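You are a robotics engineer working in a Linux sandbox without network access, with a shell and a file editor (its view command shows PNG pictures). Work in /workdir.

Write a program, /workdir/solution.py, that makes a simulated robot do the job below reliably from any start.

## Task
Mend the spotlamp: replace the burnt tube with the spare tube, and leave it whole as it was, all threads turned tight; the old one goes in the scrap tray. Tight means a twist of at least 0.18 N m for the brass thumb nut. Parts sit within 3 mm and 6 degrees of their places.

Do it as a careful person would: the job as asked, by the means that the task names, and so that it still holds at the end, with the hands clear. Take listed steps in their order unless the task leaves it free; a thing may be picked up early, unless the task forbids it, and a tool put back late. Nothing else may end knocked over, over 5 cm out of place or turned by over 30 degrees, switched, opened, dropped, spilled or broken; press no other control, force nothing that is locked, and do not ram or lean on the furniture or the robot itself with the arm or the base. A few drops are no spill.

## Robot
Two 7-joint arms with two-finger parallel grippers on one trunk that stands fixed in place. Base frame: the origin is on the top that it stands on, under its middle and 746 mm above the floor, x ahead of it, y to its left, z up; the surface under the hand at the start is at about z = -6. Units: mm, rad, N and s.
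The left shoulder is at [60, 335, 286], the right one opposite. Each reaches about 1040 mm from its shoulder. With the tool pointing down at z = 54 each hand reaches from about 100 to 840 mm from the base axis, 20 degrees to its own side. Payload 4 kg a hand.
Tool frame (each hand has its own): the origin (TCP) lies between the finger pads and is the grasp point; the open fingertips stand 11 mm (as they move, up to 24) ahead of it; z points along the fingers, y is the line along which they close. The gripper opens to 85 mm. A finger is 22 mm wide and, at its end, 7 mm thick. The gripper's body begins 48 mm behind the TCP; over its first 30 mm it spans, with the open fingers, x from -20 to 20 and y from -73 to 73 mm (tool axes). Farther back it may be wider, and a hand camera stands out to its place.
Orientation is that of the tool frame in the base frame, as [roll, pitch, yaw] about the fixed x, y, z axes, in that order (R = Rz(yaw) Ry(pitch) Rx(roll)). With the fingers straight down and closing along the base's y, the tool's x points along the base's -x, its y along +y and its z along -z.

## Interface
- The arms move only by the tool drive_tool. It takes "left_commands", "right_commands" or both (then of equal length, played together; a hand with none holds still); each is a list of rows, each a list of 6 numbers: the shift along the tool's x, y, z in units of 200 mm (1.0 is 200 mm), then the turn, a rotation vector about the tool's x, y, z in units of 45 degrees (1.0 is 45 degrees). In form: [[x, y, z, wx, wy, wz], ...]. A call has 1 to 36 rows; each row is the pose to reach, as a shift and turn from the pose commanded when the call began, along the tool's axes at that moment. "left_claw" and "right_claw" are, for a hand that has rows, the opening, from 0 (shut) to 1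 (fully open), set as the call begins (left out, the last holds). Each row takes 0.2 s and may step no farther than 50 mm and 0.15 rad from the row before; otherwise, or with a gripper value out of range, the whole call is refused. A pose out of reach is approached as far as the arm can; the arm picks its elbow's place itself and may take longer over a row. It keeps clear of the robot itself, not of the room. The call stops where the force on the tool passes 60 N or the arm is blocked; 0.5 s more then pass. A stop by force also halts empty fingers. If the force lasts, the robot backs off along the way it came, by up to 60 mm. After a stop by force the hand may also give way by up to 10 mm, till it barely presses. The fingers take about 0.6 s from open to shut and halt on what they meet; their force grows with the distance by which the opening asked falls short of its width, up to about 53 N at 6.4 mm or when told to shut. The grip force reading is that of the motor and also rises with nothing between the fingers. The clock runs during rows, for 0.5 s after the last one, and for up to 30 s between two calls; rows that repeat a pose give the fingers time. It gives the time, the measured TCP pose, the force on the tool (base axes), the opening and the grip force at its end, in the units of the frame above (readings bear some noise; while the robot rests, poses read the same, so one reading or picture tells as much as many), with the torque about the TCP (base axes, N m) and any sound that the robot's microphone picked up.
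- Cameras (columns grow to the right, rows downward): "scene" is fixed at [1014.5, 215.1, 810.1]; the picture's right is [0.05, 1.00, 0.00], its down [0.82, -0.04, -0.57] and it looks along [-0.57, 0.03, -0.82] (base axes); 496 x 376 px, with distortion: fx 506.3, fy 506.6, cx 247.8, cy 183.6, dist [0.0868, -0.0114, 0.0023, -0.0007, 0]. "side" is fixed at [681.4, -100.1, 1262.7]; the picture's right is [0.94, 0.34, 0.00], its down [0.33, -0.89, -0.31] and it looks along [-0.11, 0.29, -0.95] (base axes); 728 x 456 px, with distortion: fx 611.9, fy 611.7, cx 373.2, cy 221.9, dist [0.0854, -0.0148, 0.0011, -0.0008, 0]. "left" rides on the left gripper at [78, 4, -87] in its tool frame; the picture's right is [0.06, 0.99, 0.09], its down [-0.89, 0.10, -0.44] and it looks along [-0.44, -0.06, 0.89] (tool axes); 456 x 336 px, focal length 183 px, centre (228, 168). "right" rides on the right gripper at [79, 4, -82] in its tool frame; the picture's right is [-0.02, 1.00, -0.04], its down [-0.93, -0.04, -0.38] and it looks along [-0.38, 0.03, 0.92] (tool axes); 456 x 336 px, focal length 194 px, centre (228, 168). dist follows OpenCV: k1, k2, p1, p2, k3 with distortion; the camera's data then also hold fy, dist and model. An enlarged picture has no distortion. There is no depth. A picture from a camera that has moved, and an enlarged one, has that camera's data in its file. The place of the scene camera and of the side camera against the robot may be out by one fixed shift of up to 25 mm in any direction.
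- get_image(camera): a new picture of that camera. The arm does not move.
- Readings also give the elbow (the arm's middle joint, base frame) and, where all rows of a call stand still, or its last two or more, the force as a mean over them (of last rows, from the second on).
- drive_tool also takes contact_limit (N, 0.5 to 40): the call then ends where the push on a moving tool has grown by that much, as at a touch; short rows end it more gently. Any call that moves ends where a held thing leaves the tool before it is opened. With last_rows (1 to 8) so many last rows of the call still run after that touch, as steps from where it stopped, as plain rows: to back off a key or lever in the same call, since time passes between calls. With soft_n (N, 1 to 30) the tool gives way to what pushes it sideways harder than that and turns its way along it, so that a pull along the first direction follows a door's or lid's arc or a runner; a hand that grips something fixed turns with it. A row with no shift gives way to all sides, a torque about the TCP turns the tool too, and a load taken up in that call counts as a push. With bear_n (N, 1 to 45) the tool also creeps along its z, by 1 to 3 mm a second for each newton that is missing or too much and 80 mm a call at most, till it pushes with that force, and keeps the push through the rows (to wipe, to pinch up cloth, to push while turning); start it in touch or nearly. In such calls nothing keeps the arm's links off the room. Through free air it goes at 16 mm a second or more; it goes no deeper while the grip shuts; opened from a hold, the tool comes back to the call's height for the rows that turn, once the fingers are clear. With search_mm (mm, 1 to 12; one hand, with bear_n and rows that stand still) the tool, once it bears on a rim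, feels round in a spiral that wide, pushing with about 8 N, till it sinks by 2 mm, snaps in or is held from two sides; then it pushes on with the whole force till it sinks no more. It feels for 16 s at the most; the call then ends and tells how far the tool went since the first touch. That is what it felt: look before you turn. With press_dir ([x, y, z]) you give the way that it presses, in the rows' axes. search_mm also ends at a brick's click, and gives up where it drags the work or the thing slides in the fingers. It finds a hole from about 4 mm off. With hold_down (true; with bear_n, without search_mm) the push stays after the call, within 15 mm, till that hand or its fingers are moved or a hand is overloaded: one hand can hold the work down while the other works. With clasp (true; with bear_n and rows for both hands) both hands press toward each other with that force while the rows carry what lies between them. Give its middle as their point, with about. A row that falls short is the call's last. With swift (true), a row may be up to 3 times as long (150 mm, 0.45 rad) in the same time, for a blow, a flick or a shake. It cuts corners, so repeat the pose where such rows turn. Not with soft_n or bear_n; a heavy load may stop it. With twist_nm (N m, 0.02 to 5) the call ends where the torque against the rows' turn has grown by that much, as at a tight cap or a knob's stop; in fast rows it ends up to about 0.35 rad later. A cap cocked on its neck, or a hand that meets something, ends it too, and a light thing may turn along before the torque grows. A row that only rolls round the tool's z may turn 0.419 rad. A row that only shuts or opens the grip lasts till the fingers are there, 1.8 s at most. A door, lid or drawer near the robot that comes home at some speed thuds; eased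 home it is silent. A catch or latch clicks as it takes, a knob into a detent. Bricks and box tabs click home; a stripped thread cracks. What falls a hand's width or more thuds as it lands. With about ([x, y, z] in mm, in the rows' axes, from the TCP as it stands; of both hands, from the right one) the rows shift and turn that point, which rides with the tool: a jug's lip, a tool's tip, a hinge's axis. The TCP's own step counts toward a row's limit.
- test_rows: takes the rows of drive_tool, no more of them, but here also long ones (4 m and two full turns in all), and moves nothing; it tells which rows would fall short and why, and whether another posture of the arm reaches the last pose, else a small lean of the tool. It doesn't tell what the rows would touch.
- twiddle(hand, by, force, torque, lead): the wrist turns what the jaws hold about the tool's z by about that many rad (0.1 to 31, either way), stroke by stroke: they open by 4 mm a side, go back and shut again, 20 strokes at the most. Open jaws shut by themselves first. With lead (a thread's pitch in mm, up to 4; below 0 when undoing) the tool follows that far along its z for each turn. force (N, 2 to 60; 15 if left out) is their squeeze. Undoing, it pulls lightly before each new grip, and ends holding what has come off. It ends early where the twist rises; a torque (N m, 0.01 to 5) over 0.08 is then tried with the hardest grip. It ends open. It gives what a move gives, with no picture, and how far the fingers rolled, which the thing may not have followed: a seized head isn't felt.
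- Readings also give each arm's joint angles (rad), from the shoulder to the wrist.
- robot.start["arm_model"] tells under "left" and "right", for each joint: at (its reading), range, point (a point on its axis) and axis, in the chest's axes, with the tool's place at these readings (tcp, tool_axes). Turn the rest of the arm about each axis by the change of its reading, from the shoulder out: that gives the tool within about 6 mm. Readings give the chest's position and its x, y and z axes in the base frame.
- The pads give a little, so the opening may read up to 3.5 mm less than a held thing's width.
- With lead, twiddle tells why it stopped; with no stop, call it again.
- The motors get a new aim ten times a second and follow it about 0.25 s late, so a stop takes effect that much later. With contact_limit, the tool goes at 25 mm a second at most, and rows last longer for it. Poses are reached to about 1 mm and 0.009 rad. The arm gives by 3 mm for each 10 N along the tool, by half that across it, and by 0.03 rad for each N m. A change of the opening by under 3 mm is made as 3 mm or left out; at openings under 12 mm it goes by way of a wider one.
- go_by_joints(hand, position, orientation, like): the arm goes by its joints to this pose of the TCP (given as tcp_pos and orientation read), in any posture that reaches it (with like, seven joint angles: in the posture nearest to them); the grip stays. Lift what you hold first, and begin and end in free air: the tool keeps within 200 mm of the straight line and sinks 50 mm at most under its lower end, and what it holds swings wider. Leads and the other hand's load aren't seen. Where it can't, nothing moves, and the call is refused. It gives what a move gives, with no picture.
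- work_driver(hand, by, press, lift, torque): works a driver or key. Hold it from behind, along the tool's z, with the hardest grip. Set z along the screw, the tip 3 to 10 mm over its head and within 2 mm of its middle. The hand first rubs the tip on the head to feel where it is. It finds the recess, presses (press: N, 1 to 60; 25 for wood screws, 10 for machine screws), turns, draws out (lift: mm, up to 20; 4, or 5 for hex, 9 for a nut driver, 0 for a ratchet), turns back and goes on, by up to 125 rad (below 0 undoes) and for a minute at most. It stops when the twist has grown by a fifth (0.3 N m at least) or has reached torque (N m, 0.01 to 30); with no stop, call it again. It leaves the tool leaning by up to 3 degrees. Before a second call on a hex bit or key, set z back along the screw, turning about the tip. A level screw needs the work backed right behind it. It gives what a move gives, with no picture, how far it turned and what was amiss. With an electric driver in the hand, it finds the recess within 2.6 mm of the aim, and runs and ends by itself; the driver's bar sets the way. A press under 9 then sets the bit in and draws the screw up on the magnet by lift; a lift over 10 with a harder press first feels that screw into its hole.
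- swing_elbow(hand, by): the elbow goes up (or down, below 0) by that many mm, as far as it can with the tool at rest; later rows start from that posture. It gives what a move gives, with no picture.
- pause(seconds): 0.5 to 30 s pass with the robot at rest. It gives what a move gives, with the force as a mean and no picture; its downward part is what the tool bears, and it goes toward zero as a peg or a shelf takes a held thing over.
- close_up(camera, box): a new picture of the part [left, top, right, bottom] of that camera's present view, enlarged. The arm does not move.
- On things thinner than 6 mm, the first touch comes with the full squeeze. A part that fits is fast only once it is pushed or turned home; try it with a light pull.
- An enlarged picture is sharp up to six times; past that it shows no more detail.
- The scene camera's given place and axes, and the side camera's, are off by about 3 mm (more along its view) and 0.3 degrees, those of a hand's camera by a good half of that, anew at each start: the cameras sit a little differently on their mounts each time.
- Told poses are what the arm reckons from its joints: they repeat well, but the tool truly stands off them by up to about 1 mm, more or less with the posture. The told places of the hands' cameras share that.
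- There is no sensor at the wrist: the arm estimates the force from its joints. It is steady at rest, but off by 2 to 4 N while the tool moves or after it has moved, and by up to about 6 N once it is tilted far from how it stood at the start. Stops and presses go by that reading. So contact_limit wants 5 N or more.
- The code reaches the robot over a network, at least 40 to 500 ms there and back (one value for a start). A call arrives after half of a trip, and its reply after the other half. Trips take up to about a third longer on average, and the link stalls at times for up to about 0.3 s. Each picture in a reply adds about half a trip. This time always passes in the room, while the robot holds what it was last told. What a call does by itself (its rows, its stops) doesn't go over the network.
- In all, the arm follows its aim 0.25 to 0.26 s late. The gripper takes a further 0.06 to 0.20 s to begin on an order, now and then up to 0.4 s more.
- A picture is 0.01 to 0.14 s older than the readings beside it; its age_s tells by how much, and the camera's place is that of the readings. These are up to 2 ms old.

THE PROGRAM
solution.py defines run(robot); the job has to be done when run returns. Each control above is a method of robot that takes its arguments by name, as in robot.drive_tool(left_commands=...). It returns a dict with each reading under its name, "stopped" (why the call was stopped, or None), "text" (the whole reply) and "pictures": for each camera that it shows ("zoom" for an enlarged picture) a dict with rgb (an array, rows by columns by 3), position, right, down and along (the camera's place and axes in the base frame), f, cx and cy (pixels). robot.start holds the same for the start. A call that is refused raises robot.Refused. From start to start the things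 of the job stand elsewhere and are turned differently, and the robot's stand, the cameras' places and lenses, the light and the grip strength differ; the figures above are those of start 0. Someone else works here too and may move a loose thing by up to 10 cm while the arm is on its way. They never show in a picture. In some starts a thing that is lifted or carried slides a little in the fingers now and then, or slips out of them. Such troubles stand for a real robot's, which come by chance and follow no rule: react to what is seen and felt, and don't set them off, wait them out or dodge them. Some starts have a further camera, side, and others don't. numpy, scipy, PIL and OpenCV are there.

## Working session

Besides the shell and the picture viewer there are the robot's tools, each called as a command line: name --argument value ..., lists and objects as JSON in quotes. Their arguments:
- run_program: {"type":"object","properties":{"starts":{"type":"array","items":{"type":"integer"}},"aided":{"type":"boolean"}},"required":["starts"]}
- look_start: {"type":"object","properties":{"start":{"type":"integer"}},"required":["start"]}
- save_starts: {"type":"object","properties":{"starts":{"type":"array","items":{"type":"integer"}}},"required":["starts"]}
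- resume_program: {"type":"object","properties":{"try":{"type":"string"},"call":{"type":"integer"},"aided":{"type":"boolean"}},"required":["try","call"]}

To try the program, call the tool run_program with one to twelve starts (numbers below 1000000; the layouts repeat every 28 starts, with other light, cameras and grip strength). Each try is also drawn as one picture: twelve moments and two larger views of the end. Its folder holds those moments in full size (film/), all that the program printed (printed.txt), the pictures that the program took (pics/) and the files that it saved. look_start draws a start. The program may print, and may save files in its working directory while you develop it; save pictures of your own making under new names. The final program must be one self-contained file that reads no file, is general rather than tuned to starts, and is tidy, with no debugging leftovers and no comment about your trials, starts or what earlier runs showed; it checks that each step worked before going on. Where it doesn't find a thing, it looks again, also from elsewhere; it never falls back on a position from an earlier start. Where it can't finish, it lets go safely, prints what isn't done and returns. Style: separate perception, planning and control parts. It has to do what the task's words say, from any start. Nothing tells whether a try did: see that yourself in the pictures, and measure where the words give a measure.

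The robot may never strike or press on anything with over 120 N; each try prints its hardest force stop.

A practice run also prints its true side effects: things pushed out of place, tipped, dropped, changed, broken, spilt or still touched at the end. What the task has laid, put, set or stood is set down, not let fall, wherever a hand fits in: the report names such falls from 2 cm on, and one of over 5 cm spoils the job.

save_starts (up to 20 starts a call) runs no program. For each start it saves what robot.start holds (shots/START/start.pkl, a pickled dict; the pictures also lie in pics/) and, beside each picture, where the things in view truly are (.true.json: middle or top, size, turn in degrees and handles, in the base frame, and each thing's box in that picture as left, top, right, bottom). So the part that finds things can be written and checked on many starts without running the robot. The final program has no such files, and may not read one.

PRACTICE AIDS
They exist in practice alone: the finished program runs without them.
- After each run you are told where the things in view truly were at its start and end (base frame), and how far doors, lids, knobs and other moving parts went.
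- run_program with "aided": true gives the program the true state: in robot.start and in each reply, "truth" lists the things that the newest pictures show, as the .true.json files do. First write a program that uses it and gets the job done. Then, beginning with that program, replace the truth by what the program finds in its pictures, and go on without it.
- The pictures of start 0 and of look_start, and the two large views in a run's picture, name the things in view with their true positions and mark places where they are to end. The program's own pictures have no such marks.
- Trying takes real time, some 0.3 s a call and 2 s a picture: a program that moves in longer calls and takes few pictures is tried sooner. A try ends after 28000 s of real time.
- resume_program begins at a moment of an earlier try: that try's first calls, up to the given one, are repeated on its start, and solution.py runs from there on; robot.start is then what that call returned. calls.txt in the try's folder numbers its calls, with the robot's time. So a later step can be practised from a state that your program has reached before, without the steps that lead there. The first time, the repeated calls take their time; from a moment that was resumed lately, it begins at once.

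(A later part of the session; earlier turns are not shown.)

View /workdir/runs/058_start150/film.png

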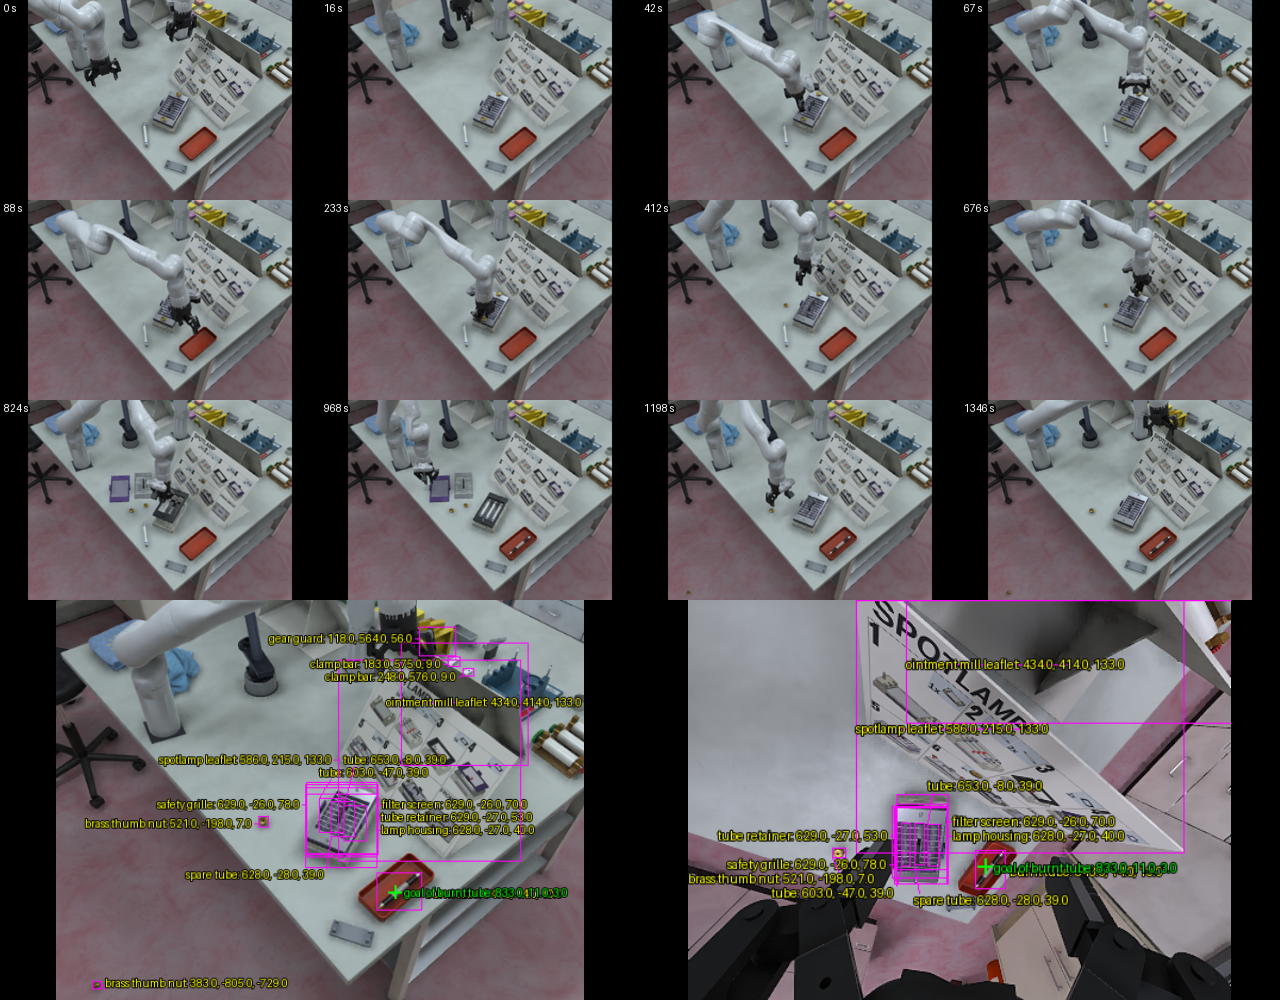

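View /workdir/runs/058_start156/film.png

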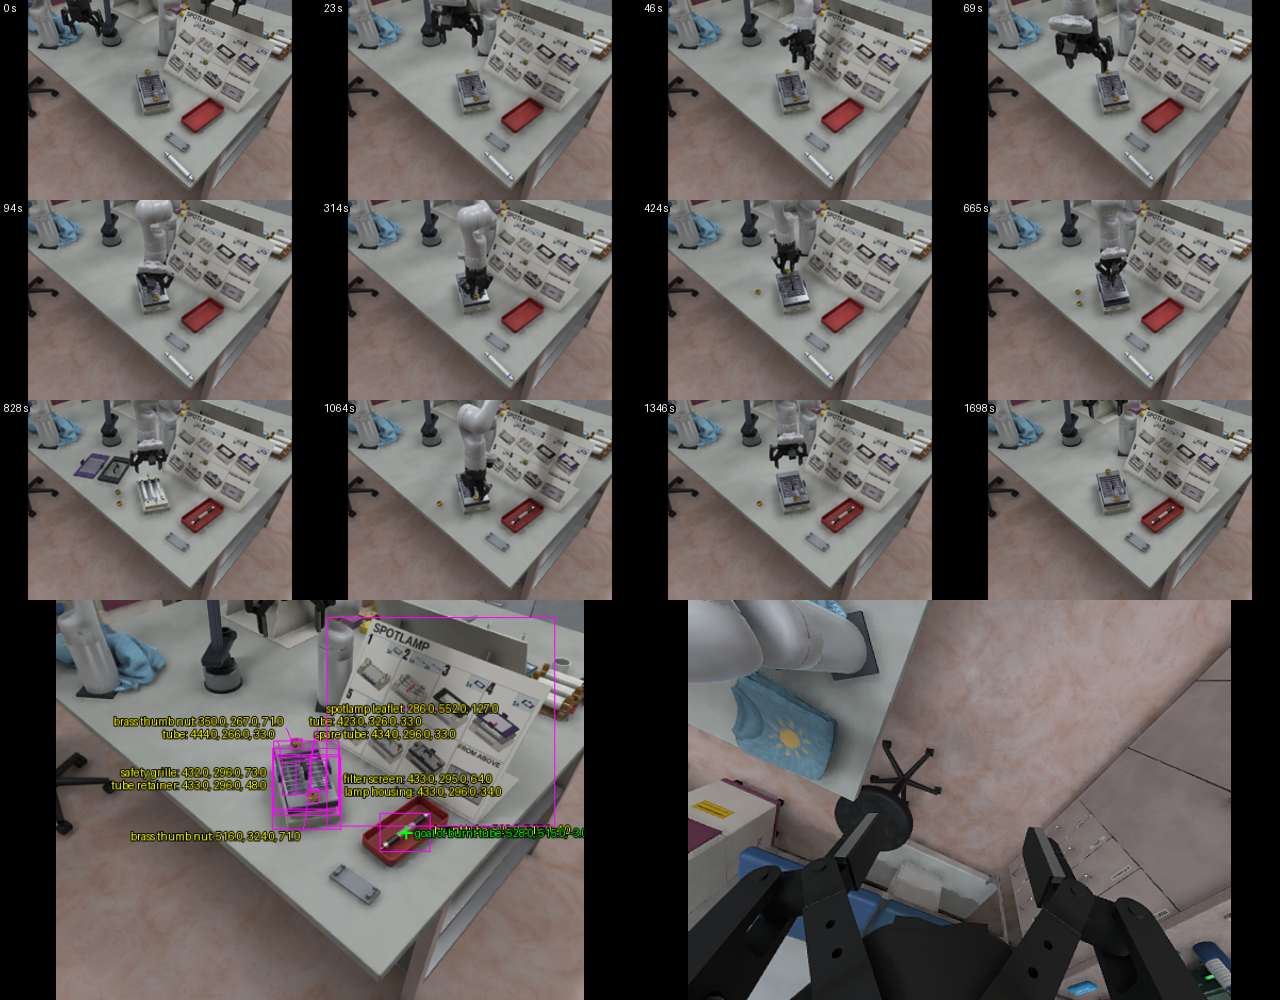

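run_program --starts '[162,163,164,165,188]' --aided false

```text
start 162: the program ran to its end; ended at 1413 s after 446 calls; force stops 0; side effects: none; picture: runs/059_start162/film.png
truly, at the start (base frame, mm): lamp housing middle [661.0, 152.0, 34.0], turned 31.0 degrees; tube middle [677.0, 125.0, 33.0], turned 31.0 degrees; spare tube middle [812.0, 272.0, 1.0], turned -141.0 degrees; tube middle [645.0, 179.0, 33.0], turned 31.0 degrees; tube retainer middle [661.0, 152.0, 47.0], turned 31.0 degrees; filter screen middle [661.0, 152.0, 64.0], turned 31.0 degrees; safety grille middle [661.0, 152.0, 72.0], turned 31.0 degrees; brass thumb nut middle [587.0, 107.0, 72.0], turned 155.0 degrees; brass thumb nut middle [735.0, 197.0, 70.0], turned 31.0 degrees; burnt tube middle [661.0, 152.0, 33.0], turned 31.0 degrees; scrap top [748.0, 419.0, -3.0], turned -174.0 degrees; ointment mill leaflet middle [245.0, 575.0, 129.0], turned -138.0 degrees; drive roller middle [300.0, 853.0, 31.0], turned -138.0 degrees; outlet roller middle [256.0, 891.0, 32.0], turned -138.0 degrees; roller cradle middle [261.0, 895.0, 7.0], turned -138.0 degrees; feed roller middle [227.0, 943.0, 30.0], turned -138.0 degrees
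truly, at the end (base frame, mm): lamp housing middle [661.0, 152.0, 34.0], turned 31.0 degrees; tube middle [677.0, 125.0, 33.0], turned 31.0 degrees; spare tube middle [661.0, 153.0, 33.0], turned -149.0 degrees; tube middle [645.0, 179.0, 33.0], turned 31.0 degrees; tube retainer middle [661.0, 152.0, 47.0], turned 31.0 degrees; filter screen middle [660.0, 152.0, 64.0], turned 31.0 degrees; safety grille middle [661.0, 153.0, 72.0], turned 31.0 degrees; brass thumb nut middle [587.0, 108.0, 70.0], turned 171.0 degrees; brass thumb nut middle [735.0, 197.0, 70.0], turned -91.0 degrees; burnt tube middle [749.0, 418.0, 4.0], turned -84.0 degrees; scrap top [748.0, 419.0, -3.0], turned -174.0 degrees
Setback: the spare tube is no longer where it was.
The spotlamp is mended.

start 163: the program ran to its end; ended at 1557 s after 424 calls; force stops 0; side effects: none; picture: runs/059_start163/film.png
truly, at the start (base frame, mm): lamp housing middle [513.0, 247.0, 40.0], turned 67.0 degrees; tube middle [543.0, 234.0, 39.0], turned 67.0 degrees; spare tube middle [612.0, 344.0, 7.0], turned -53.0 degrees; tube middle [484.0, 259.0, 39.0], turned 67.0 degrees; tube retainer middle [513.0, 247.0, 53.0], turned 67.0 degrees; filter screen middle [513.0, 247.0, 70.0], turned 67.0 degrees; safety grille middle [513.0, 247.0, 79.0], turned 67.0 degrees; brass thumb nut middle [480.0, 167.0, 77.0], turned 67.0 degrees; brass thumb nut middle [547.0, 327.0, 78.0], turned 88.0 degrees; burnt tube middle [513.0, 247.0, 39.0], turned 67.0 degrees; scrap top [660.0, 503.0, 3.0], turned 68.0 degrees; spotlamp leaflet middle [405.0, 570.0, 136.0], turned 43.0 degrees; ointment mill leaflet middle [182.0, 675.0, 136.0], turned -137.0 degrees; scrap tray middle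 [660.0, 503.0, 13.0], turned 68.0 degrees
truly, at the end (base frame, mm): lamp housing middle [513.0, 247.0, 40.0], turned 67.0 degrees; tube middle [543.0, 234.0, 39.0], turned 67.0 degrees; spare tube middle [513.0, 247.0, 39.0], turned 67.0 degrees; tube middle [484.0, 259.0, 39.0], turned 67.0 degrees; tube retainer middle [513.0, 247.0, 53.0], turned 67.0 degrees; filter screen middle [513.0, 246.0, 70.0], turned 67.0 degrees; safety grille middle [513.0, 247.0, 78.0], turned 67.0 degrees; brass thumb nut middle [479.0, 167.0, 77.0], turned -134.0 degrees; brass thumb nut middle [547.0, 327.0, 77.0], turned -162.0 degrees; burnt tube middle [662.0, 503.0, 10.0], turned -22.0 degrees; scrap top [661.0, 503.0, 3.0], turned 68.0 degrees
Setback: the far thumb nut is no longer where it was.
The spotlamp is mended.

start 164: the program ran to its end; ended at 1447 s after 417 calls; force stops 0; side effects: none; picture: runs/059_start164/film.png
truly, at the start (base frame, mm): lamp housing middle [516.0, 190.0, 32.0], turned 57.0 degrees; tube middle [543.0, 172.0, 31.0], turned 57.0 degrees; spare tube middle [810.0, 218.0, -1.0], turned 47.0 degrees; tube middle [489.0, 207.0, 31.0], turned 57.0 degrees; tube retainer middle [516.0, 190.0, 46.0], turned 57.0 degrees; filter screen middle [516.0, 190.0, 63.0], turned 57.0 degrees; safety grille middle [516.0, 190.0, 71.0], turned 57.0 degrees; brass thumb nut middle [468.0, 117.0, 70.0], turned 103.0 degrees; brass thumb nut middle [564.0, 263.0, 71.0], turned 149.0 degrees; burnt tube middle [516.0, 190.0, 31.0], turned 57.0 degrees; scrap top [663.0, 360.0, -5.0], turned -11.0 degrees; spotlamp leaflet middle [494.0, 536.0, 130.0], turned 42.0 degrees; ointment mill leaflet middle [250.0, 642.0,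 130.0], turned -140.0 degrees; scrap tray middle [663.0, 360.0, 5.0], turned -11.0 degrees
truly, at the end (base frame, mm): lamp housing middle [510.0, 191.0, 32.0], turned 55.0 degrees; tube middle [537.0, 172.0, 31.0], turned 55.0 degrees; spare tube middle [510.0, 191.0, 31.0], turned 55.0 degrees; tube middle [484.0, 209.0, 31.0], turned 55.0 degrees; tube retainer middle [510.0, 191.0, 46.0], turned 56.0 degrees; filter screen middle [511.0, 191.0, 63.0], turned 55.0 degrees; safety grille middle [511.0, 191.0, 71.0], turned 55.0 degrees; brass thumb nut middle [460.0, 119.0, 69.0], turned -70.0 degrees; brass thumb nut middle [560.0, 263.0, 69.0], turned -5.0 degrees; burnt tube middle [663.0, 361.0, 2.0], turned 80.0 degrees; scrap top [663.0, 360.0, -5.0], turned -11.0 degrees; scrap tray middle [663.0, 360.0, 5.0], turned -11.0 degrees
The spotlamp is mended.

start 165: the program ran to its end; ended at 1765 s after 465 calls; force stops 0; side effects: none; picture: runs/059_start165/film.png
truly, at the start (base frame, mm): lamp housing middle [506.0, 390.0, 42.0], turned 56.0 degrees; tube middle [533.0, 371.0, 41.0], turned 56.0 degrees; spare tube middle [746.0, 394.0, 7.0], turned -117.0 degrees; tube middle [478.0, 409.0, 41.0], turned 56.0 degrees; tube retainer middle [506.0, 390.0, 56.0], turned 56.0 degrees; filter screen middle [506.0, 390.0, 74.0], turned 56.0 degrees; safety grille middle [506.0, 390.0, 83.0], turned 56.0 degrees; brass thumb nut middle [454.0, 315.0, 82.0], turned 87.0 degrees; brass thumb nut middle [557.0, 465.0, 82.0], turned 119.0 degrees; burnt tube middle [506.0, 390.0, 41.0], turned 56.0 degrees; scrap top [634.0, 592.0, 3.0], turned 43.0 degrees; spotlamp leaflet middle [280.0, 556.0, 128.0], turned 47.0 degrees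; scrap tray middle [634.0, 592.0, 14.0], turned 43.0 degrees; tube rest middle [698.0, 446.0, 9.0], turned 52.0 degrees
truly, at the end (base frame, mm): lamp housing middle [504.0, 390.0, 42.0], turned 55.0 degrees; tube middle [532.0, 371.0, 41.0], turned 55.0 degrees; spare tube middle [505.0, 390.0, 41.0], turned -125.0 degrees; tube middle [477.0, 409.0, 41.0], turned 55.0 degrees; tube retainer middle [505.0, 390.0, 56.0], turned 55.0 degrees; filter screen middle [505.0, 390.0, 74.0], turned 55.0 degrees; safety grille middle [505.0, 390.0, 83.0], turned 55.0 degrees; brass thumb nut middle [452.0, 315.0, 81.0], turned -14.0 degrees; brass thumb nut middle [557.0, 465.0, 81.0], turned -22.0 degrees; burnt tube middle [635.0, 592.0, 11.0], turned -47.0 degrees; scrap top [634.0, 592.0, 3.0], turned 43.0 degrees; spotlamp leaflet middle [280.0, 556.0, 128.0], turned 47.0 degrees; tube rest middle [698.0, 446.0, 9.0], turned 52.0 degrees; scrap tray middle [634.0, 592.0, 14.0], turned 43.0 degrees
Setback: the filter screen is no longer where it was.
Setback: stopped in row 9 (left hand): the held thing left the tool; the commanded pose is now the measured one.
The spotlamp is mended.

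start 188: the program ran to its end; ended at 1659 s after 434 calls; force stops 0; side effects: none; picture: runs/059_start188/film.png
truly, at the start (base frame, mm): lamp housing middle [515.0, -217.0, 33.0], turned -16.0 degrees; tube middle [506.0, -249.0, 32.0], turned -16.0 degrees; spare tube middle [741.0, -417.0, -2.0], turned -167.0 degrees; tube middle [524.0, -185.0, 32.0], turned -16.0 degrees; tube retainer middle [515.0, -217.0, 47.0], turned -16.0 degrees; filter screen middle [515.0, -217.0, 65.0], turned -16.0 degrees; safety grille middle [515.0, -217.0, 74.0], turned -16.0 degrees; brass thumb nut middle [428.0, -192.0, 72.0], turned -16.0 degrees; brass thumb nut middle [603.0, -242.0, 72.0], turned -16.0 degrees; burnt tube middle [515.0, -217.0, 32.0], turned -16.0 degrees; scrap top [770.0, -217.0, -5.0], turned 124.0 degrees; spotlamp leaflet middle [530.0, 0.0, 132.0], turned 3.0 degrees; ointment mill leaflet middle [481.0, 272.0, 132.0], turned -175.0 degrees
truly, at the end (base frame, mm): lamp housing middle [515.0, -217.0, 33.0], turned -16.0 degrees; tube middle [506.0, -249.0, 32.0], turned -16.0 degrees; spare tube middle [516.0, -217.0, 32.0], turned 164.0 degrees; tube middle [524.0, -185.0, 32.0], turned -16.0 degrees; tube retainer middle [515.0, -216.0, 47.0], turned -16.0 degrees; filter screen middle [514.0, -217.0, 65.0], turned -16.0 degrees; safety grille middle [515.0, -217.0, 74.0], turned -16.0 degrees; brass thumb nut middle [428.0, -192.0, 72.0], turned 113.0 degrees; brass thumb nut middle [602.0, -242.0, 72.0], turned -24.0 degrees; burnt tube middle [771.0, -217.0, 2.0], turned 34.0 degrees; scrap top [770.0, -217.0, -5.0], turned 124.0 degrees; spotlamp leaflet middle [530.0, 0.0, 132.0], turned 3.0 degrees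; gear guard middle [213.0, 467.0, 50.0], turned -175.0 degrees; gear guard middle [154.0, 435.0, 50.0], turned 18.0 degrees; outlet chute middle [292.0, 639.0, 26.0], turned -85.0 degrees; hopper middle [177.0, 631.0, 11.0], turned -175.0 degrees
The spotlamp is mended.
```

```bash
cd /workdir && cmp solution.py dev/solution_056.py && echo unchanged; sed -n 1,32p solution.py; grep -n -i -E "open\(|pickle|truth|trace|DEV\b|debug|trial|earlier|sleep|TODO" solution.py; grep -n "print(" solution.py; grep -n -A1 "^# ====" solution.py | grep -v "====\|^--\|-$"
```

```text
unchanged
"""Mend the spotlamp: open it, swap the burnt tube for the spare and close it again.

Perception fits edge models of the parts to the hand camera's pictures, planning chooses the arm,
the grips and the places to lay parts aside, and control carries the steps out and checks them.
Lengths are in mm, angles in rad.
"""
from contextlib import suppress
from dataclasses import dataclass, replace
from itertools import combinations, cycle, product, takewhile, zip_longest

import cv2
import numpy as np
from scipy import ndimage
from scipy.optimize import least_squares
from scipy.spatial import KDTree
from scipy.spatial.transform import Rotation

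# ======================================================================================
# Geometry
# ======================================================================================

EX, EY, UP = np.eye(3)
norm = np.linalg.norm


class Trouble(Exception):
    """A step could not be done."""


def vec(*values):
    return np.array(values, float)

598:    """The poses without those that lie within the gap of an earlier one."""
1788:                print(f"Setback: {trouble}.")
2146:    print("Not done: " + "; ".join(step[0] for step in steps) + "." if steps else "The spotlamp is mended.")
19-# Geometry
137-# Perception: cameras and the fitting of edge models
386-# Perception: the lamp's parts. x runs from stud to stud; one scale factor sizes them all.
570-# Perception: finding things
848-# Planning
1118-# Control: one arm with its gripper and camera
1295-# Control: getting to know the place
1399-# Control: finding, taking and putting parts
1740-# Control: the job
```

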